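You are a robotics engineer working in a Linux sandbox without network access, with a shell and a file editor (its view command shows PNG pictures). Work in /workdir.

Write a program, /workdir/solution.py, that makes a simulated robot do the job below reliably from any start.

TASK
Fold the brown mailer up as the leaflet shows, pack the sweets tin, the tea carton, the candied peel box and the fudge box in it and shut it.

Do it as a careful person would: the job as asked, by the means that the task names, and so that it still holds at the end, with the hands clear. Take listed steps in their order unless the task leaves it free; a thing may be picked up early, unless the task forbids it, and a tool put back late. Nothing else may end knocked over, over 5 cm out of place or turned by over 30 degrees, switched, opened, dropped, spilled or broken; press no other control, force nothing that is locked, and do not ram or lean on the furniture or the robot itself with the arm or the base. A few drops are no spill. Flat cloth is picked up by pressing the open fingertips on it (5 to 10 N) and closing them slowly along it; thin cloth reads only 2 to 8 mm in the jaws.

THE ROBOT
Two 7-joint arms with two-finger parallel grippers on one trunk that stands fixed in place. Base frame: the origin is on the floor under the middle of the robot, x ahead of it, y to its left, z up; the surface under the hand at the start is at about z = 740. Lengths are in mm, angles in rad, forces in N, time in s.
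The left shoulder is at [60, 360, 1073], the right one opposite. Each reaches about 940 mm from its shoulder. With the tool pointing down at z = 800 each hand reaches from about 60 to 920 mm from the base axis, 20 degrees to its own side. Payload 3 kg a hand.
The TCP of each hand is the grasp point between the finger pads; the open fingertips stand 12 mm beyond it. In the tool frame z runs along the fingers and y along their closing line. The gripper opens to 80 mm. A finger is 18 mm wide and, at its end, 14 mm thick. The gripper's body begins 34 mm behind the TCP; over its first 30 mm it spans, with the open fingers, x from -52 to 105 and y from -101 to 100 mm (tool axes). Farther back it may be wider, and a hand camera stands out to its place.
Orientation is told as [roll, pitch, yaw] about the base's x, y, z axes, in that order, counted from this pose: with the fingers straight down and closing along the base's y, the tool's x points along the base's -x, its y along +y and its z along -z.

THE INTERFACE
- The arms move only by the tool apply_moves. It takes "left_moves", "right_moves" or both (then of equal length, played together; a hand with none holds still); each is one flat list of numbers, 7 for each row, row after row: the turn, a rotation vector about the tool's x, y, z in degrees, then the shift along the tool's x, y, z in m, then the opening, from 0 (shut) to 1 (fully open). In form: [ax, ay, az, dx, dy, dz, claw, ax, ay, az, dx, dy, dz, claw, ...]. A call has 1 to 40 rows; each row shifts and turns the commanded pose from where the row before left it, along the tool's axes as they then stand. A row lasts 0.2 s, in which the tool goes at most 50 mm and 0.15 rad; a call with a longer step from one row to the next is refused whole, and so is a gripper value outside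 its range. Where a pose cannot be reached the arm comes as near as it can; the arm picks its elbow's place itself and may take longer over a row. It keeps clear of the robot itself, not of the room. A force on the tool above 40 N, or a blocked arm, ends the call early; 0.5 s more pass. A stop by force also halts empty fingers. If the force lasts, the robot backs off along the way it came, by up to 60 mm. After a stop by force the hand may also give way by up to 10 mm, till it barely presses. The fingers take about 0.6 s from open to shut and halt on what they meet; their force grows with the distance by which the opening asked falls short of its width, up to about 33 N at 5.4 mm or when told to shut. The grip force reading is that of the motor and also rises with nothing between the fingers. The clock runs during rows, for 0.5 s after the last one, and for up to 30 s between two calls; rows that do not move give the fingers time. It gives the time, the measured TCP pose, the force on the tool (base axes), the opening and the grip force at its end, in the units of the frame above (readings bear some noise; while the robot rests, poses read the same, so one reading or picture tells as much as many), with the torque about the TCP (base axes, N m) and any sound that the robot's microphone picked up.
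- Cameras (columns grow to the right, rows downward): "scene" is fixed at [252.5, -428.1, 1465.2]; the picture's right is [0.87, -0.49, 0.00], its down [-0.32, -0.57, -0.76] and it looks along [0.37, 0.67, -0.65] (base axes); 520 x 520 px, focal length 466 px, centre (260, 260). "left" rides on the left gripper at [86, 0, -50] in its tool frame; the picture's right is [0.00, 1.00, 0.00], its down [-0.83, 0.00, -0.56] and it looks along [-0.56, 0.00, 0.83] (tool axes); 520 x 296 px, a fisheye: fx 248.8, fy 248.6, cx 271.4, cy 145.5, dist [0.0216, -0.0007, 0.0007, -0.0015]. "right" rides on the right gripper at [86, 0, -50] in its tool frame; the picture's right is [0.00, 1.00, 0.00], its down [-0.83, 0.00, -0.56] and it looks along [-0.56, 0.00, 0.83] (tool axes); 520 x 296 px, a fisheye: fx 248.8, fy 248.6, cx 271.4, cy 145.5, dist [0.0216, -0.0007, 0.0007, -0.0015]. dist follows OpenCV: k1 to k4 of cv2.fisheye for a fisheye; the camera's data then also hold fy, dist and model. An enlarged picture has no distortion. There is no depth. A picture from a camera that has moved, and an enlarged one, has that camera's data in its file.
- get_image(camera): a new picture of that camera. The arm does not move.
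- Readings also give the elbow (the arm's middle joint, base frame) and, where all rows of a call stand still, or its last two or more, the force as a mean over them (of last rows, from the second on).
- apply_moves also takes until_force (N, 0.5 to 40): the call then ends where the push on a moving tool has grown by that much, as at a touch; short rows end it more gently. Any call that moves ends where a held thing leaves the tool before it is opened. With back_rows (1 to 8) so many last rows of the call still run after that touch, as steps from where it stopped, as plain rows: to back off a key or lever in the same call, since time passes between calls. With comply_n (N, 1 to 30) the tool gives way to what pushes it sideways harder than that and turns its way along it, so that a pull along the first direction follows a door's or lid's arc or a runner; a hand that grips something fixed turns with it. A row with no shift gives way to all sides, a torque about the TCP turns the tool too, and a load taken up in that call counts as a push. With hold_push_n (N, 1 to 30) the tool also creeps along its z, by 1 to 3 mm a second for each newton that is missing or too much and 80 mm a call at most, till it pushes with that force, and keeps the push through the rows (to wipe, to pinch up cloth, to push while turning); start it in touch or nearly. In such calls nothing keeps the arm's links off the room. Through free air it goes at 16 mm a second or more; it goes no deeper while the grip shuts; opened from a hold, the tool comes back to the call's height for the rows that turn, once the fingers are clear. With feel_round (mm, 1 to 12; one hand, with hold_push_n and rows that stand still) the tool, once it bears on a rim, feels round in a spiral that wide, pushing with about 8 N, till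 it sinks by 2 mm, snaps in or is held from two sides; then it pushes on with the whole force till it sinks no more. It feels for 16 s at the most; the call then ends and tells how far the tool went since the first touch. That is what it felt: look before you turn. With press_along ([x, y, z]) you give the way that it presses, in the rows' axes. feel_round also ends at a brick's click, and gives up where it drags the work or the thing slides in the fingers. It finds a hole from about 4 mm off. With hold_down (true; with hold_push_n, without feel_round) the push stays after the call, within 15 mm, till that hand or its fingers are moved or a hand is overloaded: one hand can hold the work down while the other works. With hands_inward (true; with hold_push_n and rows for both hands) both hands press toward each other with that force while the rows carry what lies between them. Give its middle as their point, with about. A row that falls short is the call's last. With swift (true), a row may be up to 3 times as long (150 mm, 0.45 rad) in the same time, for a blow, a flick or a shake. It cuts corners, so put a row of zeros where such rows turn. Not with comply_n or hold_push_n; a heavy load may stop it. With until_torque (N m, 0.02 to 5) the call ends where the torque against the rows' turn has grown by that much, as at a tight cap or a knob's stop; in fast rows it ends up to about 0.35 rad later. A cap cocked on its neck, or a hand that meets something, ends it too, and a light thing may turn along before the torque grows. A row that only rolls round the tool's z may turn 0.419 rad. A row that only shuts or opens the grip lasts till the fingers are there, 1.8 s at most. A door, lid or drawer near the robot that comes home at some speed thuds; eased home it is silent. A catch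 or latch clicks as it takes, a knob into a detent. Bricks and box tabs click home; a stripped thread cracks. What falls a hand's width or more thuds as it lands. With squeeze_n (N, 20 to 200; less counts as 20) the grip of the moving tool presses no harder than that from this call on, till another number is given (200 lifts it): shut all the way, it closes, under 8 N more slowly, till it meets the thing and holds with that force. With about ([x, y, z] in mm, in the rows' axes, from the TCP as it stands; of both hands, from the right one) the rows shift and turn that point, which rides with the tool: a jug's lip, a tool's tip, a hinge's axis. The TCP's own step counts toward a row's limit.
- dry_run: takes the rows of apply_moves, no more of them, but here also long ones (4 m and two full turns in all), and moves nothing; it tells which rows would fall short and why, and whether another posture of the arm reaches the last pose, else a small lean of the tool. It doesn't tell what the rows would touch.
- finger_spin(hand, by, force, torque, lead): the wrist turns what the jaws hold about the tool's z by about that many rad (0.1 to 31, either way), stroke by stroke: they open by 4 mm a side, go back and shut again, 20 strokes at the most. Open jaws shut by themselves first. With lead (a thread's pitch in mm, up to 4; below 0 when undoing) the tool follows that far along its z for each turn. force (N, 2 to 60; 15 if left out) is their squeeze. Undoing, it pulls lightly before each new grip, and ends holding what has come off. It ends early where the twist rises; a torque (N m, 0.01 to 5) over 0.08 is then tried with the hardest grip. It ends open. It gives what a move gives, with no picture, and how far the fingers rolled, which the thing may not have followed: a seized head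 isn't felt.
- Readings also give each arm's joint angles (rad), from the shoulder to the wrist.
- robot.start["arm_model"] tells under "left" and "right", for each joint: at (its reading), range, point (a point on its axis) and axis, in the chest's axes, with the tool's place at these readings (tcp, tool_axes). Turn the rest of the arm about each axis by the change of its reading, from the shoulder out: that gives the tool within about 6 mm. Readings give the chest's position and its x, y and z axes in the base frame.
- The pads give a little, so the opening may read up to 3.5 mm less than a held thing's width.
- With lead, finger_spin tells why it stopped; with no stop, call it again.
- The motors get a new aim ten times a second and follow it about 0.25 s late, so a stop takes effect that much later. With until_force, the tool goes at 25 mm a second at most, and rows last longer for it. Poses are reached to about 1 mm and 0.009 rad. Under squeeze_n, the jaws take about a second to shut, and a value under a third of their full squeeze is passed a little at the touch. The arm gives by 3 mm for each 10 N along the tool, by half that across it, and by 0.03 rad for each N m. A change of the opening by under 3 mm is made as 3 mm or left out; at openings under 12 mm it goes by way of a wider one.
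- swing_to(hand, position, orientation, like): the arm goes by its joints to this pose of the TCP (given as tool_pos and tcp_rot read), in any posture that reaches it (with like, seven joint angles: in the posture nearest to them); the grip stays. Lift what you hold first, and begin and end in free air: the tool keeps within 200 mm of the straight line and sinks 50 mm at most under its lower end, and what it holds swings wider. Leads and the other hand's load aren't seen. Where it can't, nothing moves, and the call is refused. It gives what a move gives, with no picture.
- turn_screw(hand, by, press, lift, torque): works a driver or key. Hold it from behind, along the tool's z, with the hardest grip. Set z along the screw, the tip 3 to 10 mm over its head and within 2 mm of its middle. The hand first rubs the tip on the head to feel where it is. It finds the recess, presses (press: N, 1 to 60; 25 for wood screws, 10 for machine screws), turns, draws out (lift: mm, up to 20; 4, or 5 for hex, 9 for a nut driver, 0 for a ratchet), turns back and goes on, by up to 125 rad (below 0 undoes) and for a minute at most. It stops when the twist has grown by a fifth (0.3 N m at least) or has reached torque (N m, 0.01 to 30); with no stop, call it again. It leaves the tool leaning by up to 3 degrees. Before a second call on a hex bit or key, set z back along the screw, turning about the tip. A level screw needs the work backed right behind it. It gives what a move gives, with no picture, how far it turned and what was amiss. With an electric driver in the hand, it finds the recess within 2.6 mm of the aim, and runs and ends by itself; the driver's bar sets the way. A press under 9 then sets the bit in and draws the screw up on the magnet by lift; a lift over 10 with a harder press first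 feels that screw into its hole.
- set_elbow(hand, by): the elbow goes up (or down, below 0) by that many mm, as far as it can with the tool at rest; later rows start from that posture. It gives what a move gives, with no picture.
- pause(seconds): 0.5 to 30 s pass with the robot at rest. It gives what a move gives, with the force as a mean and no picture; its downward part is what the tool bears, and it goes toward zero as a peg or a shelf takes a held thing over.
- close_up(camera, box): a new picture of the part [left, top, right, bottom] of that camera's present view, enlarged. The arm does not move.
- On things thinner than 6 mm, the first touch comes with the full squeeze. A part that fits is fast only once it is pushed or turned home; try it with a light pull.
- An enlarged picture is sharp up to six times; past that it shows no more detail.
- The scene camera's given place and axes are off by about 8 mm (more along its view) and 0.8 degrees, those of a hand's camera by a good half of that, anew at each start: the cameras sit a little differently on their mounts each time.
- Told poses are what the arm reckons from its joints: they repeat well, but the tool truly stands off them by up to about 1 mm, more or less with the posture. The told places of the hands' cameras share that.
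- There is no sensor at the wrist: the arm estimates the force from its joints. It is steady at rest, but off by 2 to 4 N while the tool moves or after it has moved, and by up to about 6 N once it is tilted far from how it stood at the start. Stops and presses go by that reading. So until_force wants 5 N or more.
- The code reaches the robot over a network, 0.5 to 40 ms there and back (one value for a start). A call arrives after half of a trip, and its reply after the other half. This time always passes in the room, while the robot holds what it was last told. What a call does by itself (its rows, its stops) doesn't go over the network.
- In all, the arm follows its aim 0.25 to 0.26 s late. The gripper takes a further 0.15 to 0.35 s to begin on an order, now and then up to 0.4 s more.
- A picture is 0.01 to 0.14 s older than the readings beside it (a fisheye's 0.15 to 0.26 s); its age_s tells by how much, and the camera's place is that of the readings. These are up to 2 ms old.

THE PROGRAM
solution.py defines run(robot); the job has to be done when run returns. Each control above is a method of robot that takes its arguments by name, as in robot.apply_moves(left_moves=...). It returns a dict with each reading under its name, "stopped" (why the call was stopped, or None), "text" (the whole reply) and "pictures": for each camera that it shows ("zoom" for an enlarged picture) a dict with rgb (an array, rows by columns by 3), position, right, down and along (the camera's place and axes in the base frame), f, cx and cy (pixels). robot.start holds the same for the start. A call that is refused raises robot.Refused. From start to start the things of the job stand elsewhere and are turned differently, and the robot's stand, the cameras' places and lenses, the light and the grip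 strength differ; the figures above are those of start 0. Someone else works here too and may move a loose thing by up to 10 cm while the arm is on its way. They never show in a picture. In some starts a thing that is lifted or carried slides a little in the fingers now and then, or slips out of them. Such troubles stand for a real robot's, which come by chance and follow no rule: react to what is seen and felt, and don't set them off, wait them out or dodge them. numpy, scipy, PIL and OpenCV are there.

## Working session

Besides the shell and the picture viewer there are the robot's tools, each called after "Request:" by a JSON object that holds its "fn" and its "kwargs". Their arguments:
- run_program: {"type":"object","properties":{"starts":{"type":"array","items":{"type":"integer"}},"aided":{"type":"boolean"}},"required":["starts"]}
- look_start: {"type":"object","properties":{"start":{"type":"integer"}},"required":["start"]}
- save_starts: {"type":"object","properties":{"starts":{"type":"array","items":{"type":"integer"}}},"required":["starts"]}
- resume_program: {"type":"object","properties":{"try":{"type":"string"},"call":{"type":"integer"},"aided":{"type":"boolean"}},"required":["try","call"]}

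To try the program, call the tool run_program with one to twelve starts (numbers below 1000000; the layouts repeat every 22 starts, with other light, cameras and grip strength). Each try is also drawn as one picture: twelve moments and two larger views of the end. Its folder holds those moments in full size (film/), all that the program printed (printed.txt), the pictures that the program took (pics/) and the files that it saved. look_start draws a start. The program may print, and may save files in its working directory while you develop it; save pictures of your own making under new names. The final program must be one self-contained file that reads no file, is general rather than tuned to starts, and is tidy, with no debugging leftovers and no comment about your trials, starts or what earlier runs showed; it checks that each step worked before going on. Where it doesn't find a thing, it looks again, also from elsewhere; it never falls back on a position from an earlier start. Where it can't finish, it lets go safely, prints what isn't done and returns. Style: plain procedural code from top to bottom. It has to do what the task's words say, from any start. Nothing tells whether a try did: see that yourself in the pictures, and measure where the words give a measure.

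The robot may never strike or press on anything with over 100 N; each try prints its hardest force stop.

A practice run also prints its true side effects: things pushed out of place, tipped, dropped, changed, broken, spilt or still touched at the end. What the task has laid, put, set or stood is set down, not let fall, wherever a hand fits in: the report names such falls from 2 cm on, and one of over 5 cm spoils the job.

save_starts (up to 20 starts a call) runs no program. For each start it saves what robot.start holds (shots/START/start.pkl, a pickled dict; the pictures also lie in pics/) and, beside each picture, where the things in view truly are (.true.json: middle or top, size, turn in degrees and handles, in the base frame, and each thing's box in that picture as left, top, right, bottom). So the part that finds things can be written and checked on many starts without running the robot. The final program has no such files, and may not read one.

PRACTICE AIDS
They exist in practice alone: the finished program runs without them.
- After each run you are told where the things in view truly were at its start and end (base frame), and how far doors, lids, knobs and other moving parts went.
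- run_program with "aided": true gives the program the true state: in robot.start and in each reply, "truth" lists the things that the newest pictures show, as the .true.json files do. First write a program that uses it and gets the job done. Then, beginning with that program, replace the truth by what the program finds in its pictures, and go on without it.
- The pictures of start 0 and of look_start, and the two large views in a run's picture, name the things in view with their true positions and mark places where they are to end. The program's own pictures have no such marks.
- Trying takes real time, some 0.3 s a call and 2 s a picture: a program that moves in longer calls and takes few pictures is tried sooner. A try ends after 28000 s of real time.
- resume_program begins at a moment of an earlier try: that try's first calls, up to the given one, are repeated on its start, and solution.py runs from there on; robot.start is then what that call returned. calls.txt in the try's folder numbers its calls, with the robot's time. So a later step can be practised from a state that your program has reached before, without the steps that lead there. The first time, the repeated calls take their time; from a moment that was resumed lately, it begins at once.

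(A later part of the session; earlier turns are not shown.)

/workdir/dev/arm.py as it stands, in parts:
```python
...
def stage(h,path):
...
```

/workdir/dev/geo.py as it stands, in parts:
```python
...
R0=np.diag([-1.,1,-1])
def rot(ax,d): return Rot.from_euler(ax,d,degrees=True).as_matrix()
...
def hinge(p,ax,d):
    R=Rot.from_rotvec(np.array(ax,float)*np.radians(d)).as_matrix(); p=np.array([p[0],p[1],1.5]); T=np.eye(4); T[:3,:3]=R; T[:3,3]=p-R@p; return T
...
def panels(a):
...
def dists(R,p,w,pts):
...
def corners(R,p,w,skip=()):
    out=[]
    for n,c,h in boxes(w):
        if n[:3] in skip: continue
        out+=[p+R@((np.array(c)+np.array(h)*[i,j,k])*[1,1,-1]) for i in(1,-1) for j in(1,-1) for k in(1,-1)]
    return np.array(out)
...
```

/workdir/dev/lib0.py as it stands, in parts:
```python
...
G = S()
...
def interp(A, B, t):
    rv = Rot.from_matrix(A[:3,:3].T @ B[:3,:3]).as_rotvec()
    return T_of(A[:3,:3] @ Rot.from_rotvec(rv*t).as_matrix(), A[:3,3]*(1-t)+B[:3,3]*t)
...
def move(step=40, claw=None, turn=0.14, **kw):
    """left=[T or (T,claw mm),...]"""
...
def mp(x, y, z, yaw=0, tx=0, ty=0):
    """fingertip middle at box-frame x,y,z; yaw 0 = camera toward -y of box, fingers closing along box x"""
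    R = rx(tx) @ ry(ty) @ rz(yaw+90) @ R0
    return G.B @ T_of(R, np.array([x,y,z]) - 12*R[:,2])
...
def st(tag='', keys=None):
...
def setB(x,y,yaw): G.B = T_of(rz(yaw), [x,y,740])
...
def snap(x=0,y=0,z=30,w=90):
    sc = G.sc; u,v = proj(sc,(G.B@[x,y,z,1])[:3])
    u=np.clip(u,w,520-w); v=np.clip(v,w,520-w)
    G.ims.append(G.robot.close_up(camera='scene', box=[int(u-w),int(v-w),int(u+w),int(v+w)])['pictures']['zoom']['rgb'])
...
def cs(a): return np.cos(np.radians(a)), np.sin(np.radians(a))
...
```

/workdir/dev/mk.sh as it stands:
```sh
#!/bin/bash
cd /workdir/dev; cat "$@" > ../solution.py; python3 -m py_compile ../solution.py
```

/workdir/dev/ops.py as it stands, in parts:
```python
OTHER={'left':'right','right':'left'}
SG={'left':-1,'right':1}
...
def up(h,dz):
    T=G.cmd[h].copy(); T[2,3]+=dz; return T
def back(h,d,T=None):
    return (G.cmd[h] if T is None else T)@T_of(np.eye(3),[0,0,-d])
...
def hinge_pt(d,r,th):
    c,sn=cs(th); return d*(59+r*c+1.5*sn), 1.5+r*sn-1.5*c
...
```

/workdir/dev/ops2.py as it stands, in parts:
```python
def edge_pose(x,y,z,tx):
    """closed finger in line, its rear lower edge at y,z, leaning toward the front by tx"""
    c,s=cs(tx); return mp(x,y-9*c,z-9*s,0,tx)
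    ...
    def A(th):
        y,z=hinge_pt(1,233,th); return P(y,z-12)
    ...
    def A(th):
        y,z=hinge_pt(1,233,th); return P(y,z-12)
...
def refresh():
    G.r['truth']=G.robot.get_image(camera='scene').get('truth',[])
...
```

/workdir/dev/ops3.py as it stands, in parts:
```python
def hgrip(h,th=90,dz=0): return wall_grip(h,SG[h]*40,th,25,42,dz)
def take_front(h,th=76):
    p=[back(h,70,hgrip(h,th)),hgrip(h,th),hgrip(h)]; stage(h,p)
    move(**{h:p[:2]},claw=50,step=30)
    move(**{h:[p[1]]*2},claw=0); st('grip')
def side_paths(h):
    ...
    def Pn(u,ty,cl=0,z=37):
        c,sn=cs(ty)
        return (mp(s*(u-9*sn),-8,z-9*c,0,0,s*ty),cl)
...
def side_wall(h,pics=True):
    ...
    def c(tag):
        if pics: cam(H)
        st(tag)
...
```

```bash
cd /workdir; cat runs/048_start4/calls.txt | head -22; head -12 runs/048_start4/printed.txt | cut -c1-200
cat > dev/f5.py <<'EOF'
def main(robot):
    setB(512,138,-94); h='right'; H='left'; x=38
    hold=lambda dz,dy=0: mp(SG[H]*25,20+dy,3+9*cs(24)[1]+dz,180,-24)
    def P(th,feed=0,low=12):
        tx=np.interp(th,(0,60,130),(12,15,32)); c,s=cs(tx)
        return edge_pose(x,*hinge_pt(-1,61.5-feed-low,th),tx)
    G.cmd={'left':hold(-6,-2),'right':P(145)}; G.claw={'left':1,'right':0}
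    for th in (145,150,155,160,165,170):
        move(right=P(th),step=3); refresh(); st(str(th))
    snap(0,-30,50,90)
    G.r=G.robot.pause(seconds=4); refresh(); st('held')
    move(right=[P(t) for t in np.linspace(150,75,5)],step=15); refresh(); st('rel')
    G.r=G.robot.pause(seconds=10); refresh(); st('later')
EOF
sh dev/mk.sh lib0.py ops.py ops2.py ops3.py arm.py f5.py
```

```text
1 1.9 s apply_moves
2 5.7 s apply_moves
3 8.4 s apply_moves
4 9.5 s apply_moves
5 11.0 s apply_moves
6 14.1 s apply_moves
7 16.4 s apply_moves
8 18.5 s apply_moves
9 21.0 s apply_moves
10 21.0 s close_up
11 25.5 s pause
12 27.4 s apply_moves
13 29.5 s apply_moves
14 29.5 s get_image
15 32.4 s apply_moves
16 35.7 s apply_moves
17 37.4 s apply_moves
18 39.1 s apply_moves
19 39.1 s get_image
20 40.8 s apply_moves
21 42.1 s apply_moves
22 45.1 s apply_moves
[hold] t=11.0 |l [-25.9  19.    6. ] F[-2 -4 14] o80.0/0 |r [  38.  -133.2  -14.8] F[ 1 -1  1] o0.0/19  M[-0.  0.  1.] -94/0
[15] t=14.1 |l [-25.6  21.1   6.2] F[-1  2 12] o80.0/0 |r [  38.5 -123.    -0.5] F[ 1 -6 -3] o0.0/19 fw=11 bw=1 M[-0.2  3.   2. ] -93/1
[45] t=16.4 |l [-25.9  22.8   6.1] F[-2  6 10] o80.0/0 |r [  38.  -108.8   26.8] F[ 2 -7 -2] o0.0/20 fw=39 M[-0.3  4.   2. ] -93/0
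[90] t=18.5 |l [-25.7  22.3   5.9] F[-1  5  9] o80.0/0 |r [ 37.8 -70.1  47.5] F[-1 -5  0] o0.0/20 fw=83 M[-0.3  4.   1. ] -93/0
[top] t=21.0 |l [-25.7  22.2   5.9] F[-1  5  9] o80.0/0 |r [ 36.7 -28.1  30.1] F[ 1 -3  6] o0.0/19 fw=137 rfe=-4 lfe=-4 M[-0.3  4.   1. ] -93/0
[rel] t=27.4 |l [-25.7  21.7   5.8] F[-1  4 11] o80.0/0 |r [ 37.7 -80.9  46.5] F[ 1  0 -1] o0.0/19 fw=79 rfe=-1 lfe=-1 M[-0.3  4.   1. ] -93/0
[up] t=29.5 |l [-25.8  19.8 107. ] F[-1  0  1] o80.0/0 |r [ 38.  -81.  115.9] F[ 0  0 -1] o0.0/20 fw=79 rfe=-1 lfe=-1 M[-0.2  3.   1. ] -93/0
[grip] t=37.4 |l [-150.3   90.1  150.4] F[0 0 0] o80.0/0 |r [ 55.  -58.9  45.7] F[2 0 1] o2.9/25 fw=90 rfe=-1 row=1 rbe=1 lfe=-1 M[1.  0.1 2. ] -93/0
[dragged] t=39.1 |l [-145.4   84.9  150.4] F[0 0 0] o80.0/0 |r [ 54.9 -58.8  45.6] F[ 0 -2  0] o2.9/25 fw=90 rfe=-1 row=1 rbe=1 lfe=-1 M[1. 0. 2.] -90/0
[press] t=42.1 |l [-55.2 136.    5.3] F[0 2 8] o80.0/0 |r [ 53.7 -58.4  45.7] F[ 0 -2  0] o2.9/26 fw=90 rfe=-1 row=1 M[0. 1. 2.] -90/0
[raised] t=45.1 |l [-55.  136.3   5.6] F[ 2  0 10] o80.0/0 |r [ 55.2  22.4 136.5] F[ 0 -3  0] o2.9/25 fw=70 rfe=-1 llw=0 l=1 bw=55 row=1 M[ 1. 28. 52.] -90/56
[lowered] t=51.5 |l [-55.5 136.    5.3] F[1 0 8] o80.0/0 |r [ 54.5 -57.9  46.3] F[-2  1  1] o2.9/25 fw=89 rfe=-1 llw=0 row=1 low=1 M[0. 1. 2.] -90/0
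```

Request:
{"fn": "resume_program", "kwargs": {"try": "048_start4", "call": 9, "aided": true}}

```text
start 4: the program ran to its end; ended at 44 s after 20 calls; force stops 0; side effects: gift box is still touched; picture: runs/056_start4/film.png
truly, at the start (base frame, mm): brown mailer middle [512.0, 138.0, 741.0], turned -94.0 degrees; sweets tin middle [727.0, 327.0, 750.0], turned 27.0 degrees; brown mailer inside top [516.0, 138.0, 743.0], turned -94.0 degrees; tea carton middle [656.0, 502.0, 750.0], turned -172.0 degrees; candied peel box middle [506.0, 443.0, 749.0], turned -76.0 degrees; fudge box middle [786.0, 435.0, 750.0], turned 158.0 degrees; brown mailer right outer wall middle [504.0, 13.0, 741.0], turned to -0.0 degrees (shut 90.0, open 0.0); brown mailer right wall top middle [502.0, -21.0, 741.0], turned to 0.0 degrees (shut 90.0, open 0.0); brown mailer right inner wall middle [500.0, -56.0, 741.0], turned to 0.0 degrees (shut 90.0, open 0.0); brown mailer right back ear middle [594.0, 16.0, 741.0], turned to 0.0 degrees (shut 90.0, open 0.0); brown mailer right front ear middle [416.0, 28.0, 741.0], turned to -0.0 degrees (shut 90.0, open 0.0); brown mailer back wall middle [603.0, 132.0, 741.0], turned to -0.0 degrees (shut 90.0, open 0.0); holder side middle [521.0, -185.0, 766.0], turned -90.0 degrees; holder side middle [567.0, -185.0, 766.0], turned -90.0 degrees; holder side middle [475.0, -185.0, 766.0], turned -90.0 degrees; brown mailer right lid wing middle [685.0, 22.0, 741.0], turned to 0.0 degrees (shut 90.0, open 0.0)
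truly, at the end (base frame, mm): brown mailer middle [516.0, 138.0, 741.0], turned -93.0 degrees; sweets tin middle [727.0, 327.0, 750.0], turned 27.0 degrees; brown mailer inside top [520.0, 138.0, 743.0], turned -93.0 degrees; tea carton middle [656.0, 502.0, 750.0], turned -172.0 degrees; candied peel box middle [506.0, 443.0, 749.0], turned -76.0 degrees; fudge box middle [786.0, 435.0, 750.0], turned 158.0 degrees; brown mailer front wall middle [458.0, 141.0, 773.0], turned to 92.0 degrees (shut 90.0, open 0.0); brown mailer back wall middle [607.0, 133.0, 741.0], turned to 0.0 degrees (shut 90.0, open 0.0); brown mailer right front ear middle [439.0, 29.0, 772.0], turned to -31.0 degrees (shut 90.0, open 0.0); brown mailer left outer wall middle [523.0, 263.0, 742.0], turned to 0.1 degrees (shut 90.0, open 0.0); brown mailer left back ear middle [611.0, 249.0, 742.0], turned to 0.0 degrees (shut 90.0, open 0.0); brown mailer left front ear middle [449.0, 253.0, 772.0], turned to -34.1 degrees (shut 90.0, open 0.0); brown mailer left wall top middle [524.0, 297.0, 742.0], turned to -0.0 degrees (shut 90.0, open 0.0); brown mailer right outer wall middle [509.0, 13.0, 742.0], turned to 0.0 degrees (shut 90.0, open 0.0); brown mailer right back ear middle [599.0, 17.0, 742.0], turned to 0.0 degrees (shut 90.0, open 0.0); brown mailer lid middle [695.0, 128.0, 742.0], turned to -0.0 degrees (shut 90.0, open 0.0)
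truly, parts that move: brown mailer right outer wall turns from 90 (shut) to 0 (open) degrees: -0 at the start, -0 to 0.2 on the way, 0 at the end; brown mailer right wall top turns from 90 (shut) to 0 (open) degrees: 0 at the start, 0 to 0 on the way, -0 at the end; brown mailer right inner wall turns from 90 (shut) to 0 (open) degrees: 0 at the start, 0 to 0 on the way, 0 at the end; brown mailer right back ear turns from 90 (shut) to 0 (open) degrees: 0 at the start, 0 to 0 on the way, 0 at the end; brown mailer right front ear turns from 90 (shut) to 0 (open) degrees: -0 at the start, -58.1 to -0 on the way, -31 at the end; brown mailer back wall turns from 90 (shut) to 0 (open) degrees: -0 at the start, -0 to 0.7 on the way, 0 at the end; brown mailer right lid wing turns from 90 (shut) to 0 (open) degrees: 0 at the start, 0 to 0 on the way, 0 at the end; brown mailer left inner wall turns from 90 (shut) to 0 (open) degrees: 0 at the start, 0 to 0 on the way, 0 at the end
[145] t=21.8 |l [-25.7  22.1   5.9] F[-1  5 10] o80.0/0 |r [ 36.7 -28.   29.7] F[ 1 -2  6] o0.0/19 fw=138 rfe=-6 lfe=-6 M[-0.3  4.   1. ] -93/0
[150] t=22.7 |l [-25.7  22.1   5.9] F[-1  5 10] o80.0/0 |r [ 36.8 -25.7  27.2] F[ 3 -3 10] o0.0/20 fw=142 rfe=-13 lfe=-13 M[-0.3  4.   1. ] -93/0
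[155] t=23.6 |l [-25.7  22.1   5.9] F[-1  5 10] o80.0/0 |r [ 36.7 -23.8  24.9] F[ 4 -5 12] o0.0/20 fw=145 rfe=-22 lfe=-22 M[-0.3  4.   1. ] -93/0
[160] t=24.5 |l [-25.8  21.9   5.9] F[-2  5 10] o80.0/0 |r [ 36.7 -22.6  23.1] F[ 5 -5 18] o0.0/19 fw=148 rfe=-30 lfe=-30 M[-0.3  4.   1. ] -93/0
[165] t=25.4 |l [-25.8  21.7   5.9] F[-2  5 10] o80.0/0 |r [ 36.6 -21.7  21.7] F[ 6 -7 23] o0.0/20 fw=150 rfe=-40 lfe=-40 M[-0.3  4.   1. ] -93/0
[170] t=26.3 |l [-25.8  21.6   5.9] F[-1  5 10] o80.0/0 |r [ 36.6 -20.   19.2] F[ 7 -7 27] o0.0/20 fw=156 rfe=-58 lfe=-62 M[-0.3  4.   1. ] -93/0
[held] t=30.9 |l [-25.8  21.7   5.9] F[-2  5 10] o80.0/0 |r [ 36.5 -19.9  19.1] F[ 6 -7 27] o0.0/20 fw=157 rfe=-58 lfe=-64 M[-0.3  4.   1. ] -93/0
[rel] t=33.4 |l [-25.9  21.2   6. ] F[-1  3 11] o80.0/0 |r [ 37.8 -82.6  45.2] F[0 1 0] o0.0/20 fw=92 rfe=-31 lfe=-34 M[-0.3  4.   1. ] -93/0
[later] t=43.9 |l [-25.9  21.2   6. ] F[-2  2 11] o80.0/0 |r [ 38.1 -82.1  45.2] F[0 1 0] o0.0/20 fw=92 rfe=-31 lfe=-34 M[-0.3  4.   1. ] -93/0
```

```bash
cd /workdir; cat >> dev/ops3.py <<'EOF'
def right_back(h,top=95):
    x=SG[h]*30
    def P(y,z,tx=0):
        c,s=cs(tx); return mp(x,y+9*c,z-9*s,0,-tx)
    C=lambda r,th: P(*hinge_pt(1,r,th),8)
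    p=[C(275,62),C(217,62),C(217,80),C(217,top),C(217,70),C(275,70)]; stage(h,p)
    move(**{h:p[:4]},claw=0,step=25); refresh(); st('pushed')
    move(**{h:p[4:]},step=25); refresh(); st('rel')
EOF
cat > dev/f4.py <<'EOF'
def main(robot):
    setB(501,137,-89.3)
    G.cmd['left']=up('left',-8)
    move(right=mp(150,-20,290,30))
    right_back('right')
    move(right=mp(150,-50,290,30))
    take_front('right')
    move(left=up('left',120),step=30)
    side_wall('left')
EOF
sed -i 's/        if pics: cam(H)/        if pics: refresh()/' dev/ops3.py
sh dev/mk.sh lib0.py ops.py ops2.py ops3.py arm.py f4.py
```

```text
(no output)
```

Request:
{"fn": "resume_program", "kwargs": {"try": "054_start4", "call": 108, "aided": true}}

```text
start 4: the program ran to its end; ended at 166 s after 2 calls; force stops 0; side effects: gift box left inner is still touched; picture: runs/057_start4/film.png
truly, at the start (base frame, mm): brown mailer middle [512.0, 138.0, 741.0], turned -94.0 degrees; sweets tin middle [727.0, 327.0, 750.0], turned 27.0 degrees; brown mailer inside top [516.0, 138.0, 743.0], turned -94.0 degrees; tea carton middle [656.0, 502.0, 750.0], turned -172.0 degrees; candied peel box middle [506.0, 443.0, 749.0], turned -76.0 degrees; fudge box middle [786.0, 435.0, 750.0], turned 158.0 degrees; brown mailer right outer wall middle [504.0, 13.0, 741.0], turned to -0.0 degrees (shut 90.0, open 0.0); brown mailer right wall top middle [502.0, -21.0, 741.0], turned to 0.0 degrees (shut 90.0, open 0.0); brown mailer right inner wall middle [500.0, -56.0, 741.0], turned to 0.0 degrees (shut 90.0, open 0.0); brown mailer right back ear middle [594.0, 16.0, 741.0], turned to 0.0 degrees (shut 90.0, open 0.0); brown mailer right front ear middle [416.0, 28.0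, 741.0], turned to -0.0 degrees (shut 90.0, open 0.0); brown mailer back wall middle [603.0, 132.0, 741.0], turned to -0.0 degrees (shut 90.0, open 0.0); holder side middle [521.0, -185.0, 766.0], turned -90.0 degrees; holder side middle [567.0, -185.0, 766.0], turned -90.0 degrees; holder side middle [475.0, -185.0, 766.0], turned -90.0 degrees; brown mailer right lid wing middle [685.0, 22.0, 741.0], turned to 0.0 degrees (shut 90.0, open 0.0)
truly, at the end (base frame, mm): brown mailer middle [501.0, 137.0, 742.0], turned -89.0 degrees; sweets tin middle [727.0, 327.0, 750.0], turned 27.0 degrees; brown mailer inside top [505.0, 137.0, 743.0], turned -89.0 degrees; tea carton middle [656.0, 502.0, 750.0], turned -172.0 degrees; candied peel box middle [506.0, 443.0, 749.0], turned -76.0 degrees; fudge box middle [786.0, 435.0, 750.0], turned 158.0 degrees; brown mailer left inner wall middle [499.0, 332.0, 741.0], turned to 0.2 degrees (shut 90.0, open 0.0); brown mailer left wall top middle [499.0, 297.0, 741.0], turned to -0.2 degrees (shut 90.0, open 0.0); brown mailer left outer wall middle [499.0, 262.0, 742.0], turned to -0.0 degrees (shut 90.0, open 0.0); brown mailer left front ear middle [458.0, 230.0, 777.0], turned to 81.9 degrees (shut 90.0, open 0.0); brown mailer left back ear middle [546.0, 235.0, 779.0], turned to 75.2 degrees (shut 90.0, open 0.0); brown mailer left lid wing middle [601.0, 244.0, 855.0], turned to 0.4 degrees (shut 90.0, open 0.0); brown mailer front wall middle [434.0, 137.0, 772.0], turned to 74.7 degrees (shut 90.0, open 0.0); brown mailer back wall middle [571.0, 138.0, 771.0], turned to 69.4 degrees (shut 90.0, open 0.0); brown mailer right lid wing middle [603.0, 33.0, 855.0], turned to 0.0 degrees (shut 90.0, open 0.0); brown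 mailer tuck flap middle [631.0, 139.0, 935.0], turned to 0.7 degrees (shut 90.0, open 0.0)
truly, parts that move: brown mailer right outer wall turns from 90 (shut) to 0 (open) degrees: -0 at the start, -0 to -0 on the way, -0 at the end; brown mailer right wall top turns from 90 (shut) to 0 (open) degrees: 0 at the start, 0 to 0 on the way, 0 at the end; brown mailer right inner wall turns from 90 (shut) to 0 (open) degrees: 0 at the start, 0 to 0 on the way, 0 at the end; brown mailer right back ear turns from 90 (shut) to 0 (open) degrees: 0 at the start, 0 to 0 on the way, 0 at the end; brown mailer right front ear turns from 90 (shut) to 0 (open) degrees: -0 at the start, -0 to 81.7 on the way, 81.7 at the end; brown mailer back wall turns from 90 (shut) to 0 (open) degrees: -0 at the start, -0 to 69.4 on the way, 69.4 at the end; brown mailer right lid wing turns from 90 (shut) to 0 (open) degrees: 0 at the start, 0 to 0 on the way, 0 at the end; brown mailer left inner wall turns from 90 (shut) to 0 (open) degrees: 0.2 at the start, 0.2 to 0.2 on the way, 0.2 at the end
aborted
```

```bash
cd /workdir; cat > dev/f4.py <<'EOF'
def main(robot):
    setB(501,137,-89.3)
    G.cmd['left']=up('left',-8)
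    take_front('right')
    move(right=hgrip('right',90,-2),left=up('left',120),step=30)
    move(left=mp(-220,60,290,-40))
    right_back('left')
    move(left=mp(-220,60,290,0))
    side_wall('left')
EOF
sh dev/mk.sh lib0.py ops.py ops2.py ops3.py arm.py f4.py
```

```text
(no output)
```

Request:
{"fn": "resume_program", "kwargs": {"try": "054_start4", "call": 108, "aided": true}}

```text
start 4: the program ran to its end; ended at 213 s after 46 calls; force stops 0; side effects: gift box front is still touched; gift box left inner is still touched; picture: runs/058_start4/film.png
truly, at the start (base frame, mm): brown mailer middle [512.0, 138.0, 741.0], turned -94.0 degrees; sweets tin middle [727.0, 327.0, 750.0], turned 27.0 degrees; brown mailer inside top [516.0, 138.0, 743.0], turned -94.0 degrees; tea carton middle [656.0, 502.0, 750.0], turned -172.0 degrees; candied peel box middle [506.0, 443.0, 749.0], turned -76.0 degrees; fudge box middle [786.0, 435.0, 750.0], turned 158.0 degrees; brown mailer right outer wall middle [504.0, 13.0, 741.0], turned to -0.0 degrees (shut 90.0, open 0.0); brown mailer right wall top middle [502.0, -21.0, 741.0], turned to 0.0 degrees (shut 90.0, open 0.0); brown mailer right inner wall middle [500.0, -56.0, 741.0], turned to 0.0 degrees (shut 90.0, open 0.0); brown mailer right back ear middle [594.0, 16.0, 741.0], turned to 0.0 degrees (shut 90.0, open 0.0); brown mailer right front ear middle [416.0, 28.0, 741.0], turned to -0.0 degrees (shut 90.0, open 0.0); brown mailer back wall middle [603.0, 132.0, 741.0], turned to -0.0 degrees (shut 90.0, open 0.0); holder side middle [521.0, -185.0, 766.0], turned -90.0 degrees; holder side middle [567.0, -185.0, 766.0], turned -90.0 degrees; holder side middle [475.0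, -185.0, 766.0], turned -90.0 degrees; brown mailer right lid wing middle [685.0, 22.0, 741.0], turned to 0.0 degrees (shut 90.0, open 0.0)
truly, at the end (base frame, mm): brown mailer middle [501.0, 138.0, 742.0], turned -89.0 degrees; sweets tin middle [727.0, 327.0, 750.0], turned 27.0 degrees; brown mailer inside top [505.0, 138.0, 743.0], turned -89.0 degrees; tea carton middle [656.0, 502.0, 750.0], turned -172.0 degrees; candied peel box middle [506.0, 443.0, 749.0], turned -76.0 degrees; fudge box middle [786.0, 435.0, 750.0], turned 158.0 degrees; brown mailer left inner wall middle [500.0, 220.0, 810.0], turned to 73.1 degrees (shut 90.0, open 0.0); brown mailer left wall top middle [500.0, 251.0, 805.0], turned to 31.2 degrees (shut 90.0, open 0.0); brown mailer front wall middle [442.0, 137.0, 773.0], turned to 89.8 degrees (shut 90.0, open 0.0); brown mailer left outer wall middle [500.0, 242.0, 772.0], turned to 71.0 degrees (shut 90.0, open 0.0); brown mailer right front ear middle [470.0, 44.0, 772.0], turned to 81.5 degrees (shut 90.0, open 0.0); brown mailer left front ear middle [467.0, 228.0, 772.0], turned to 88.2 degrees (shut 90.0, open 0.0); brown mailer left back ear middle [543.0, 232.0, 778.0], turned to 82.8 degrees (shut 90.0, open 0.0); brown mailer left lid wing middle [593.0, 245.0, 858.0], turned to 0.4 degrees (shut 90.0, open 0.0); brown mailer right outer wall middle [503.0, 13.0, 742.0], turned to 0.6 degrees (shut 90.0, open 0.0); brown mailer right back ear middle [546.0, 42.0, 778.0], turned to 74.4 degrees (shut 90.0, open 0.0)
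truly, parts that move: brown mailer right outer wall turns from 90 (shut) to 0 (open) degrees: -0 at the start, -0 to 12 on the way, 0.6 at the end; brown mailer right wall top turns from 90 (shut) to 0 (open) degrees: 0 at the start, -0.2 to 0 on the way, 0 at the end; brown mailer right inner wall turns from 90 (shut) to 0 (open) degrees: 0 at the start, 0 to 0.2 on the way, 0.2 at the end; brown mailer right back ear turns from 90 (shut) to 0 (open) degrees: 0 at the start, 0 to 74.6 on the way, 74.4 at the end; brown mailer right front ear turns from 90 (shut) to 0 (open) degrees: -0 at the start, -0 to 81.7 on the way, 81.5 at the end; brown mailer back wall turns from 90 (shut) to 0 (open) degrees: -0 at the start, -0 to 92.3 on the way, 73.7 at the end; brown mailer right lid wing turns from 90 (shut) to 0 (open) degrees: 0 at the start, 0 to 0 on the way, 0 at the end; brown mailer left inner wall turns from 90 (shut) to 0 (open) degrees: 0.2 at the start, 0.2 to 113 on the way, 73.1 at the end
o2.9/25 lwt=43 liw=11 fw=90 rfe=82 low=90 lfe=90 lbe=96 row=0 rbe=74 bw=70 M[0. 1. 1.] -89/0
[over2] t=199.1 |l [-95.   -6.7  69.5] F[-5  1  9] o43.2/0 |r [ 40.7 -58.   43.6] F[ 4 -1  4] o2.9/25 lwt=55 liw=35 low=91 fw=90 lfe=101 rfe=82 lbe=101 rbe=74 bw=71 M[1. 1. 1.] -90/0
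[down] t=200.8 |l [-81.8  -6.1  48.4] F[ 3  1 15] o44.8/2 |r [ 40.6 -57.8  43.6] F[3 0 3] o2.9/26 lwt=30 liw=98 low=90 lfe=90 fw=90 lbe=92 rfe=82 bw=71 rbe=74 M[1. 1. 1.] -90/0
[down2] t=202.0 |l [-83.1  -4.9  43.1] F[10 -5 37] o46.4/6 |r [ 40.5 -58.   43.6] F[2 1 2] o2.9/24 lwt=27 liw=105 low=89 lfe=90 fw=90 lbe=89 rfe=82 bw=71 rbe=74 M[1. 1. 1.] -90/0
[a] t=203.1 |l [-80.5  -4.8  42.6] F[ 3 -3 34] o37.1/25 |r [ 38.6 -57.9  43.6] F[-1  2  2] o2.9/25 liw=110 lwt=26 low=90 lfe=90 fw=89 lbe=90 rfe=82 bw=71 rbe=74 M[-1.  2.  1.] -89/0
[b] t=204.4 |l [-80.9  -4.8  42.5] F[13 -2 31] o37.1/24 |r [ 38.5 -57.9  43.6] F[-2  2  2] o2.9/25 liw=110 lwt=26 low=90 lfe=90 fw=89 lbe=89 rfe=82 bw=72 rbe=74 M[-1.  2.  1.] -89/0
[8] t=205.7 |l [-80.1  -4.8  38.4] F[18  2 26] o35.2/20 |r [ 37.3 -58.2  43.6] F[-5  2  1] o2.9/25 liw=108 lwt=27 low=89 lfe=90 fw=89 lbe=89 rfe=82 bw=72 rbe=74 M[-2.  1.  1.] -90/0
[0] t=206.6 |l [-81.8  -4.8  39.3] F[16  1 24] o33.6/21 |r [ 36.8 -58.3  43.6] F[-7  2  2] o2.9/25 liw=110 lwt=27 low=90 lfe=90 fw=89 lbe=89 rfe=82 bw=72 rbe=74 M[-3.  1.  1.] -89/0
[-5] t=207.5 |l [-82.9  -4.9  39.6] F[13  1 24] o33.9/22 |r [ 36.6 -58.3  43.6] F[-6  2  2] o2.9/24 liw=111 lwt=28 low=90 lfe=90 fw=89 lbe=89 rfe=82 bw=72 rbe=74 M[-3.  1.  1.] -89/0
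[-10] t=208.4 |l [-84.1  -4.8  39.8] F[ 9  0 25] o34.6/24 |r [ 36.6 -58.3  43.6] F[-6  2  2] o2.9/26 liw=112 lwt=30 low=90 lfe=90 fw=89 lbe=89 rfe=82 bw=73 rbe=74 M[-3.  1.  1.] -89/0
[-14] t=209.3 |l [-85.1  -4.8  39.4] F[ 5  0 26] o34.6/23 |r [ 36.6 -58.3  43.6] F[-6  2  2] o2.9/25 liw=113 lwt=31 low=90 lfe=90 fw=89 lbe=90 rfe=82 bw=73 rbe=74 M[-3.  1.  1.] -89/0
[open] t=210.5 |l [-85.3  -4.7  39.5] F[ 6  0 26] o34.9/16 |r [ 36.6 -58.3  43.6] F[-6  2  2] o2.9/25 liw=111 lwt=33 low=90 lfe=90 fw=89 lbe=89 rfe=82 bw=74 rbe=74 M[-3.  1.  1.] -89/0
STOPPED stopped in row 6 (left hand): the held thing left the tool; the commanded pose is now the measured one ['stopped in row 6 (left hand): the held thing left the tool; the commanded pose is now the measured one']
[away] t=212.5 |l [-89.6  -7.5  74.1] F[0 1 0] o29.8/0 |r [ 39.  -58.5  43.6] F[-2  0 -1] o2.9/24 liw=73 lwt=31 fw=90 low=71 rfe=82 lfe=88 lbe=83 row=1 rbe=74 bw=74 M[-1.  0.  2.] -89/0
```

```bash
cd /workdir; head -14 runs/058_start4/printed.txt | cut -c1-200
```

```text
  swing right cost 0.1 cpu 0.1 t 3.2 dq 0.03 err [0.2 0.8 0.2] 
[grip] t=171.4 |l [-199.7   -1.8    2.6] F[-2 -1 13] o79.7/0 |r [ 40.  -68.9  42.7] F[-1  0  0] o2.9/25 fw=76 rfe=82 lfe=82 lbe=75 rbe=75 bw=70 M[0. 0. 2.] -89/0
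  swing left cost 0.1 cpu 0.2 t 2.3 dq 0.01 err [ 0.4 -0.1 -0.4] 
[pushed] t=180.3 |l [-30.1  51.1 216.1] F[0 1 1] o0.0/19 |r [ 39.5 -58.4  44. ] F[-1 -1  4] o2.9/25 tf=1 fw=90 rfe=82 rbe=75 l=3 bw=92 M[-1.  0.  2.] -89/0
[rel] t=182.2 |r [ 39.5 -58.4  44. ] F[-1 -1  4] o2.9/25 fw=90 rfe=82 tf=1 rbe=75 bw=77 lfe=82 l=1 M[-1.  0.  1.] -89/0
  swing left cost 0.2 cpu 0.2 t 2.4 dq 0.21 err [ 0.8 -0.5 -0.2] 
[rolled] t=189.0 |l [-233.2   -7.9   18.2] F[1 1 1] o0.0/19 |r [ 50.6 -58.2  54.1] F[0 1 3] o2.9/25 fw=90 rfe=82 row=12 rbe=74 bw=76 lfe=82 M[ 3.  1. 21.] -89/12
[engaged] t=190.9 |l [-226.8   -6.9   23.9] F[-2  1  0] o0.0/19 |r [ 40.9 -57.9  43.9] F[6 0 3] o2.9/25 liw=8 fw=90 rfe=82 lwt=9 low=8 row=0 rbe=74 bw=75 lfe=82 M[1. 1. 2.] -90/0
[40] t=192.6 |l [-202.3   -8.    69.6] F[0 2 0] o0.0/19 |r [ 40.3 -58.3  43.7] F[ 2 -1  1] o2.9/25 liw=12 fw=89 rfe=82 lwt=13 low=28 row=0 rbe=74 lfe=82 lbe=75 bw=74 M[0. 1. 1.] -89/0
[80] t=194.8 |l [-152.4   -7.4  101.2] F[-1  2  2] o44.2/0 |r [ 39.8 -57.8  43.7] F[2 0 3] o2.9/25 liw=10 fw=90 rfe=82 lwt=13 low=72 lfe=88 lbe=82 row=0 rbe=74 bw=71 M[0. 1. 1.] -89/0
[raised] t=195.9 |l [-130.8   -7.6   87.9] F[1 2 0] o44.2/0 |r [ 39.7 -57.6  43.6] F[1 0 3] o2.9/24 liw=7 lwt=12 fw=90 rfe=82 low=87 lfe=89 lbe=88 row=0 rbe=74 bw=70 M[0. 1. 1.] -89/0
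[over1] t=197.6 |l [-112.3   -7.4   79.1] F[-6  3  2] o43.2/0 |r [ 39.9 -57.7  43.6] F[2 0 2] o2.9/25 lwt=43 liw=11 fw=90 rfe=82 low=90 lfe=90 lbe=96 row=0 rbe=74 bw=70 M[0. 1. 1.] -89/0
[over2] t=199.1 |l [-95.   -6.7  69.5] F[-5  1  9] o43.2/0 |r [ 40.7 -58.   43.6] F[ 4 -1  4] o2.9/25 lwt=55 liw=35 low=91 fw=90 lfe=101 rfe=82 lbe=101 rbe=74 bw=71 M[1. 1. 1.] -90/0
[down] t=200.8 |l [-81.8  -6.1  48.4] F[ 3  1 15] o44.8/2 |r [ 40.6 -57.8  43.6] F[3 0 3] o2.9/26 lwt=30 liw=98 low=90 lfe=90 fw=90 lbe=92 rfe=82 bw=71 rbe=74 M[1. 1. 1.] -90/0
```

```bash
cd /workdir; sed -n 40,56p runs/050_start4/calls.txt; cat > dev/g3.py <<'EOF'
import sys; sys.path.insert(0,'dev')
from geo import *
from scipy.optimize import minimize
RACK=52
def pose(v,al,bw):
    yaw,lean,side,w,rho,z=v
    R=rot('z',yaw)@rot('x',lean)@rot('y',-side)@rot('z',90)@R0
    T=hinge((0,59),(1,0,0),bw)@hinge((90,0),(0,-1,0),al)
    C=(T@[90+rho,59+z-1.5,0,1])[:3]; n=-T[:3,2]
    d=R[:,1]*np.sign(R[:2,1]@[1,1])
    ext=9*abs(n@R[:,0])+7*abs(n@R[:,1])+max(0,n@R[:,2])*8
    f=C+n*ext; f[2]=z
    return R,f-d*(w/2+7),w,('+' if d@R[:,1]>0 else '-')
ST={}
def ev(v,al,show=False):
    worst=[]
    for bw in (84,92):
        if (al,bw) not in ST: ST[al,bw]=panels({'fw':79,'bw':bw,'rbe':al+8 if al<-30 else al,'rfe':0})
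        pts=ST[al,bw]
        R,p,w,s=pose(v,al,bw); D=dists(R,p,w,{k:pts[k] for k in('fw','l','tf','rlw','rbe','rfe')})
        D={k:x for k,x in D.items() if not(k[0] in(('tip'+s,'fin'+s) if w>8 else ('tip+','tip-','fin+','fin-')) and k[1]=='rbe')}
        C=corners(R,p,w); D['low','floor']=C[:,2].min()-3+5
        D['x','rack']=np.maximum(238-C[:,0],C[:,2]-RACK).min()+3
        o=sorted(D,key=D.get); worst+=[D[k] for k in o[:4]]
        if show: print('   ',bw,p.round(),[(k,round(D[k])) for k in o[:4]])
    return np.array(worst)
lo=np.array([0,0,-30,0,36,12]); hi=np.array([110,50,30,80,47,40])
v=np.array([54,32,-6,80,44,36.])
for al in (20,0,-15,-30,-45):
    v0=v.copy()
    def f(u):
        v=np.clip(lo+u*(hi-lo),lo,hi); f.v=v
        return np.log(np.exp(-ev(v,al)/2).sum())*2+20*np.abs(u-np.clip(u,0,1)).sum()+12*(((v-v0)/(hi-lo))**2).sum()
    u0=(v-lo)/(hi-lo)
    r=minimize(f,u0,method='Nelder-Mead',options=dict(maxfev=300,initial_simplex=np.vstack([u0,u0+0.25*np.diag(np.where(u0>.5,-1,1))]))); f(r.x); v=f.v
    print(al,v.round()); ev(v,al,True)
EOF
time python3 dev/g3.py
```

```text
40 72.8 s get_image
41 75.4 s apply_moves
42 75.4 s get_image
43 75.4 s close_up
44 77.3 s apply_moves
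45 77.3 s get_image
46 78.2 s apply_moves
47 78.2 s get_image
48 78.2 s close_up
49 82.7 s pause
50 86.0 s apply_moves
51 86.9 s apply_moves
52 86.9 s get_image
53 86.9 s close_up
20 [55. 31. -5. 80. 45. 40.]
    84 [111.  18.  44.] [(('body', 'rfe'), 16), (('x', 'rack'), 17), (('body', 'fw'), 19), (('body', 'rlw'), 19)]
    92 [111.  13.  44.] [(('block', 'rlw'), 14), (('body', 'rlw'), 14), (('body', 'rfe'), 16), (('fin+', 'rfe'), 17)]
0 [66. 34. -1. 80. 43. 40.]
    84 [114.  33.  41.] [(('body', 'rfe'), 8), (('x', 'rack'), 9), (('body', 'rlw'), 12), (('block', 'rlw'), 16)]
    92 [114.  27.  41.] [(('block', 'rlw'), 5), (('body', 'rlw'), 8), (('body', 'rfe'), 8), (('x', 'rack'), 9)]
-15 [62. 40.  3. 79. 43. 39.]
    84 [104.  48.  37.] [(('body', 'rfe'), 3), (('x', 'rack'), 5), (('body', 'fw'), 7), (('block', 'rlw'), 7)]
    92 [104.  43.  37.] [(('block', 'rlw'), -1), (('body', 'rfe'), -1), (('body', 'fw'), 3), (('x', 'rack'), 5)]
-30 [65. 45.  4. 80. 41. 38.]
    84 [96. 55. 36.] [(('body', 'rfe'), 2), (('low', 'floor'), 2), (('block', 'rlw'), 5), (('body', 'rlw'), 8)]
    92 [96. 50. 36.] [(('block', 'rlw'), -3), (('body', 'rfe'), 1), (('low', 'floor'), 2), (('body', 'fw'), 5)]
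-45 [76. 45.  9. 80. 41. 40.]
    84 [92. 59. 35.] [(('low', 'floor'), 0), (('body', 'rlw'), 2), (('body', 'rfe'), 4), (('block', 'rlw'), 5)]
    92 [92. 54. 35.] [(('block', 'rlw'), -4), (('low', 'floor'), 0), (('body', 'rfe'), 0), (('body', 'rlw'), 0)]
real	0m13.032s
user	0m13.003s
sys	0m0.074s
```

```bash
cd /workdir; grep -n "" runs/058_start4/calls.txt | sed -n '128,142p'; cat >> dev/ops3.py <<'EOF'
def wing_pose(h,th,r=133,x=114,lean=40):
    y,z=hinge_pt(1,r,th); return mp(SG[h]*x,y-1.5,z,SG[h]*90,0,SG[h]*lean)
def prop_lid(H):
    move(**{H:[G.cmd[H]]*2},claw=40)
    move(**{H:[(back(H,60),60),(back(H,90,wing_pose(H,90)),80),(back(H,70,wing_pose(H,76)),80),(wing_pose(H,76),80),(wing_pose(H,91),12),(wing_pose(H,91),12)]},step=30); refresh(); st('propped')
def side_finish(h):
    H=OTHER[h]; s=SG[h]; A,arc,Pn=side_paths(h)
    def c(tag): refresh(); st(tag)
    move(**{h:[A(64,60,44)]},step=6); c('down0')
    prop_lid(H); snap(0,0,50,130)
    move(**{h:[A(62,42,44)]},step=6); c('down')
    move(**{h:[A(67.5,27,44)]},step=6); c('down2')
    move(**{h:[Pn(84,-10,30)]*2}); st('a')
    move(**{h:[Pn(88,-10,0)]*4}); c('b')
    for ty in (8,0,-5,-10,-14):
        move(**{h:[Pn(89.5,ty)]*2}); c(f'{ty}')
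    move(**{h:[Pn(89.5,-14,30)]*3}); st('open')
    move(**{h:[Pn(89.5,-5,30),A(89.5-15,90,30)]},step=20); c('away')
    move(**{H:[(G.cmd[H],50),(back(H,70),50)],h:mp(s*150,-8,200)},step=25); c('free'); snap(0,0,50,100)
EOF
cat > dev/f4.py <<'EOF'
def main(robot):
    setB(501,137,-89.3); A,arc,Pn=side_paths('left')
    G.cmd={'left':A(72,66,44)[0],'right':hgrip('right',90,-2)}; G.claw={'left':44/80,'right':0}
    side_finish('left')
EOF
sh dev/mk.sh lib0.py ops.py ops2.py ops3.py arm.py f4.py
```

```text
128:128 194.8 s get_image
129:129 195.9 s apply_moves
130:130 195.9 s get_image
131:131 197.6 s apply_moves
132:132 197.6 s get_image
133:133 199.1 s apply_moves
134:134 199.1 s get_image
135:135 200.8 s apply_moves
136:136 200.8 s get_image
137:137 202.0 s apply_moves
138:138 202.0 s get_image
139:139 203.1 s apply_moves
140:140 204.4 s apply_moves
141:141 204.4 s get_image
142:142 205.7 s apply_moves
```

Request:
{"fn": "resume_program", "kwargs": {"try": "058_start4", "call": 134, "aided": true}}

```text
start 4: the program ran to its end; ended at 222 s after 29 calls; force stops 0; side effects: none; picture: runs/059_start4/film.png
truly, at the start (base frame, mm): brown mailer middle [512.0, 138.0, 741.0], turned -94.0 degrees; sweets tin middle [727.0, 327.0, 750.0], turned 27.0 degrees; brown mailer inside top [516.0, 138.0, 743.0], turned -94.0 degrees; tea carton middle [656.0, 502.0, 750.0], turned -172.0 degrees; candied peel box middle [506.0, 443.0, 749.0], turned -76.0 degrees; fudge box middle [786.0, 435.0, 750.0], turned 158.0 degrees; brown mailer right outer wall middle [504.0, 13.0, 741.0], turned to -0.0 degrees (shut 90.0, open 0.0); brown mailer right wall top middle [502.0, -21.0, 741.0], turned to 0.0 degrees (shut 90.0, open 0.0);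 brown mailer right inner wall middle [500.0, -56.0, 741.0], turned to 0.0 degrees (shut 90.0, open 0.0); brown mailer right back ear middle [594.0, 16.0, 741.0], turned to 0.0 degrees (shut 90.0, open 0.0); brown mailer right front ear middle [416.0, 28.0, 741.0], turned to -0.0 degrees (shut 90.0, open 0.0); brown mailer back wall middle [603.0, 132.0, 741.0], turned to -0.0 degrees (shut 90.0, open 0.0); holder side middle [521.0, -185.0, 766.0], turned -90.0 degrees; holder side middle [567.0, -185.0, 766.0], turned -90.0 degrees; holder side middle [475.0, -185.0, 766.0], turned -90.0 degrees; brown mailer right lid wing middle [685.0, 22.0, 741.0], turned to 0.0 degrees (shut 90.0, open 0.0)
truly, at the end (base frame, mm): brown mailer middle [406.0, 238.0, 798.0], turned -144.0 degrees; sweets tin middle [727.0, 327.0, 750.0], turned 27.0 degrees; brown mailer inside top [407.0, 236.0, 795.0], turned -144.0 degrees; tea carton middle [656.0, 502.0, 750.0], turned -172.0 degrees; candied peel box middle [506.0, 443.0, 749.0], turned -76.0 degrees; fudge box middle [786.0, 435.0, 750.0], turned 158.0 degrees; brown mailer left front ear middle [494.0, 274.0, 846.0], turned to 82.1 degrees (shut 90.0, open 0.0); brown mailer front wall middle [411.0, 228.0, 868.0], turned to 79.7 degrees (shut 90.0, open 0.0); brown mailer left inner wall middle [534.0, 244.0, 820.0], turned to 67.4 degrees (shut 90.0, open 0.0); brown mailer left outer wall middle [511.0, 285.0, 807.0], turned to 51.1 degrees (shut 90.0, open 0.0); brown mailer left wall top middle [543.0, 275.0, 815.0], turned to 27.7 degrees (shut 90.0, open 0.0); brown mailer tuck flap middle [536.0, 58.0, 744.0], turned to 0.5 degrees (shut 90.0, open 0.0); brown mailer left back ear middle [512.0, 257.0, 769.0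], turned to 75.4 degrees (shut 90.0, open 0.0); brown mailer lid middle [486.0, 128.0, 743.0], turned to -0.2 degrees (shut 90.0, open 0.0); brown mailer right lid wing middle [401.0, 66.0, 741.0], turned to 1.1 degrees (shut 90.0, open 0.0); brown mailer right front ear middle [341.0, 165.0, 843.0], turned to 80.9 degrees (shut 90.0, open 0.0)
truly, parts that move: brown mailer right outer wall turns from 90 (shut) to 0 (open) degrees: -0 at the start, -0 to 12 on the way, 0.4 at the end; brown mailer right wall top turns from 90 (shut) to 0 (open) degrees: 0 at the start, -0.2 to 0 on the way, 0 at the end; brown mailer right inner wall turns from 90 (shut) to 0 (open) degrees: 0 at the start, 0 to 0.2 on the way, 0.2 at the end; brown mailer right back ear turns from 90 (shut) to 0 (open) degrees: 0 at the start, 0 to 74.6 on the way, 74.2 at the end; brown mailer right front ear turns from 90 (shut) to 0 (open) degrees: -0 at the start, -0 to 81.7 on the way, 80.9 at the end; brown mailer back wall turns from 90 (shut) to 0 (open) degrees: -0 at the start, -0 to 92.3 on the way, 82 at the end; brown mailer right lid wing turns from 90 (shut) to 0 (open) degrees: 0 at the start, 0 to 2.7 on the way, 1.1 at the end; brown mailer left inner wall turns from 90 (shut) to 0 (open) degrees: 0.2 at the start, 0.2 to 116.2 on the way, 67.4 at the end
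] t=207.0 |l [-83.9  -7.2  44.1] F[2 2 5] o44.5/1 |r [113.9  57.5 135.1] F[ 0  1 -3] o11.8/0 liw=88 lwt=43 rlw=2 low=89 lfe=89 lbe=91 fw=80 l=2 bw=74 rbe=74 M[ -4.2 -13.    1. ] -101/0
[down2] t=208.2 |l [-85.5  -6.   34.5] F[ 7 -1 18] o45.4/3 |r [114.   57.3 135.2] F[ 0  0 -3] o11.8/0 liw=102 low=89 lwt=38 rlw=2 lfe=89 lbe=89 fw=80 l=1 bw=75 rbe=74 M[ -4.2 -13.    1. ] -101/0
[a] t=209.3 |l [-84.5  -6.6  31.9] F[-2 -1 10] o38.1/22 |r [114.   57.6 135.1] F[ 0  1 -2] o11.8/1 liw=112 low=90 rlw=2 lwt=35 lfe=89 lbe=89 fw=80 bw=75 l=6 rbe=74 M[-3.1 -9.   1. ] -98/0
[b] t=210.6 |l [-87.   -6.5  31.8] F[ 3  0 10] o37.8/20 |r [113.9  57.6 135.1] F[ 0  1 -2] o11.8/1 liw=112 low=90 rlw=3 lwt=36 lfe=89 lbe=89 fw=80 bw=76 rbe=74 l=5 M[-5.1 -7.9  1. ] -98/0
[8] t=212.0 |l [-88.   -6.7  33.3] F[ 1 -1 14] o29.8/23 |r [113.9  57.5 135.1] F[ 0  1 -2] o11.8/1 liw=112 low=89 lwt=36 rlw=2 lfe=89 lbe=89 fw=80 bw=76 rbe=74 l=5 M[-6.1 -7.9  1. ] -98/0
[0] t=212.9 |l [-88.8  -6.4  32.1] F[ 0 -1 10] o28.5/20 |r [113.7  57.5 135.1] F[ 0  0 -3] o11.8/0 liw=113 low=90 rlw=2 lwt=38 lfe=89 lbe=89 fw=80 bw=77 rbe=74 l=5 M[-6.1 -6.9  1. ] -97/0
[-5] t=214.3 |l [-89.8  -6.5  31.1] F[-1  1  7] o28.2/25 |r [113.6  57.6 135.1] F[ 1  0 -2] o11.8/0 liw=114 low=90 rlw=2 lwt=42 lfe=90 lbe=89 fw=80 bw=77 rbe=74 l=4 M[-6.1 -6.9  1. ] -97/0
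[-10] t=215.2 |l [-89.8  -7.4  30.3] F[-1  0  4] o26.9/21 |r [113.6  57.6 135.2] F[ 0  0 -2] o11.8/0 liw=115 low=90 rlw=3 lwt=44 lfe=90 lbe=90 fw=80 bw=78 rbe=74 l=5 M[-4.1 -7.   1. ] -96/0
[-14] t=216.6 |l [-91.   -7.7  30. ] F[-3  1  6] o25.3/23 |r [113.7  57.6 135.2] F[ 0  0 -2] o11.8/0 liw=116 low=90 rlw=3 lwt=48 lfe=90 lbe=90 fw=80 bw=79 rbe=74 l=4 M[-3.1 -6.   1. ] -96/0
[open] t=219.0 |l [-91.2  -8.2  30.5] F[-1  1  0] o30.7/2 |r [113.6  57.7 135.1] F[ 0 -1 -3] o11.8/0 liw=113 low=90 rlw=2 lwt=45 lfe=89 lbe=89 fw=80 bw=80 rbe=74 l=2 M[-5.1 -5.9  2. ] -96/0
[away] t=220.7 |l [-89.5  -7.9  89.7] F[-1  1  0] o30.1/1 |r [113.4  57.7 135. ] F[ 0  1 -3] o11.8/0 rlw=2 liw=105 low=89 lwt=42 lfe=89 lbe=89 fw=80 rbe=74 l=2 bw=82 M[-15.1  -7.8  40. ] -96/12
STOPPED stopped in row 6 (left hand): the held thing left the tool; the commanded pose is now the measured one ['stopped in row 6 (left hand): the held thing left the tool; the commanded pose is now the measured one']
[free] t=222.3 |l [-147.5   -8.   196.2] F[0 1 0] o29.8/0 |r [113.5  57.2 134.7] F[ 0  0 -2] o49.9/0 lfe=82 fw=80 liw=67 low=51 lwt=28 tf=0 lbe=75 rfe=81 rlw=1 bw=1 M[-102.2  -93.8   58. ] -144/74
```

```bash
cd /workdir; cat $(ls -d runs/* | tail -1)/printed.txt | cut -c1-220
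```

```text
[down0] t=200.1 |l [-86.4  -6.8  63.5] F[-2  1  8] o43.8/0 |r [ 40.7 -58.   43.6] F[4 0 4] o2.9/25 lwt=45 liw=60 low=91 fw=90 lfe=98 rfe=82 lbe=98 rbe=74 bw=71 M[1. 1. 1.] -90/0
[propped] t=205.7 |l [-86.1  -7.6  60.6] F[0 1 2] o44.2/0 |r [113.8  57.5 134.9] F[-1  1 -3] o11.8/0 lwt=49 rlw=2 liw=60 low=89 lfe=89 lbe=92 fw=81 l=2 rbe=74 bw=74 M[ -4.2 -13.    1. ] -101/0
[down] t=207.0 |l [-83.9  -7.2  44.1] F[2 2 5] o44.5/1 |r [113.9  57.5 135.1] F[ 0  1 -3] o11.8/0 liw=88 lwt=43 rlw=2 low=89 lfe=89 lbe=91 fw=80 l=2 bw=74 rbe=74 M[ -4.2 -13.    1. ] -101/0
[down2] t=208.2 |l [-85.5  -6.   34.5] F[ 7 -1 18] o45.4/3 |r [114.   57.3 135.2] F[ 0  0 -3] o11.8/0 liw=102 low=89 lwt=38 rlw=2 lfe=89 lbe=89 fw=80 l=1 bw=75 rbe=74 M[ -4.2 -13.    1. ] -101/0
[a] t=209.3 |l [-84.5  -6.6  31.9] F[-2 -1 10] o38.1/22 |r [114.   57.6 135.1] F[ 0  1 -2] o11.8/1 liw=112 low=90 rlw=2 lwt=35 lfe=89 lbe=89 fw=80 bw=75 l=6 rbe=74 M[-3.1 -9.   1. ] -98/0
[b] t=210.6 |l [-87.   -6.5  31.8] F[ 3  0 10] o37.8/20 |r [113.9  57.6 135.1] F[ 0  1 -2] o11.8/1 liw=112 low=90 rlw=3 lwt=36 lfe=89 lbe=89 fw=80 bw=76 rbe=74 l=5 M[-5.1 -7.9  1. ] -98/0
[8] t=212.0 |l [-88.   -6.7  33.3] F[ 1 -1 14] o29.8/23 |r [113.9  57.5 135.1] F[ 0  1 -2] o11.8/1 liw=112 low=89 lwt=36 rlw=2 lfe=89 lbe=89 fw=80 bw=76 rbe=74 l=5 M[-6.1 -7.9  1. ] -98/0
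[0] t=212.9 |l [-88.8  -6.4  32.1] F[ 0 -1 10] o28.5/20 |r [113.7  57.5 135.1] F[ 0  0 -3] o11.8/0 liw=113 low=90 rlw=2 lwt=38 lfe=89 lbe=89 fw=80 bw=77 rbe=74 l=5 M[-6.1 -6.9  1. ] -97/0
[-5] t=214.3 |l [-89.8  -6.5  31.1] F[-1  1  7] o28.2/25 |r [113.6  57.6 135.1] F[ 1  0 -2] o11.8/0 liw=114 low=90 rlw=2 lwt=42 lfe=90 lbe=89 fw=80 bw=77 rbe=74 l=4 M[-6.1 -6.9  1. ] -97/0
[-10] t=215.2 |l [-89.8  -7.4  30.3] F[-1  0  4] o26.9/21 |r [113.6  57.6 135.2] F[ 0  0 -2] o11.8/0 liw=115 low=90 rlw=3 lwt=44 lfe=90 lbe=90 fw=80 bw=78 rbe=74 l=5 M[-4.1 -7.   1. ] -96/0
[-14] t=216.6 |l [-91.   -7.7  30. ] F[-3  1  6] o25.3/23 |r [113.7  57.6 135.2] F[ 0  0 -2] o11.8/0 liw=116 low=90 rlw=3 lwt=48 lfe=90 lbe=90 fw=80 bw=79 rbe=74 l=4 M[-3.1 -6.   1. ] -96/0
[open] t=219.0 |l [-91.2  -8.2  30.5] F[-1  1  0] o30.7/2 |r [113.6  57.7 135.1] F[ 0 -1 -3] o11.8/0 liw=113 low=90 rlw=2 lwt=45 lfe=89 lbe=89 fw=80 bw=80 rbe=74 l=2 M[-5.1 -5.9  2. ] -96/0
[away] t=220.7 |l [-89.5  -7.9  89.7] F[-1  1  0] o30.1/1 |r [113.4  57.7 135. ] F[ 0  1 -3] o11.8/0 rlw=2 liw=105 low=89 lwt=42 lfe=89 lbe=89 fw=80 rbe=74 l=2 bw=82 M[-15.1  -7.8  40. ] -96/12
STOPPED stopped in row 6 (left hand): the held thing left the tool; the commanded pose is now the measured one ['stopped in row 6 (left hand): the held thing left the tool; the commanded pose is now the measured one']
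[free] t=222.3 |l [-147.5   -8.   196.2] F[0 1 0] o29.8/0 |r [113.5  57.2 134.7] F[ 0  0 -2] o49.9/0 lfe=82 fw=80 liw=67 low=51 lwt=28 tf=0 lbe=75 rfe=81 rlw=1 bw=1 M[-102.2  -93.8   58. ] -144/74
```

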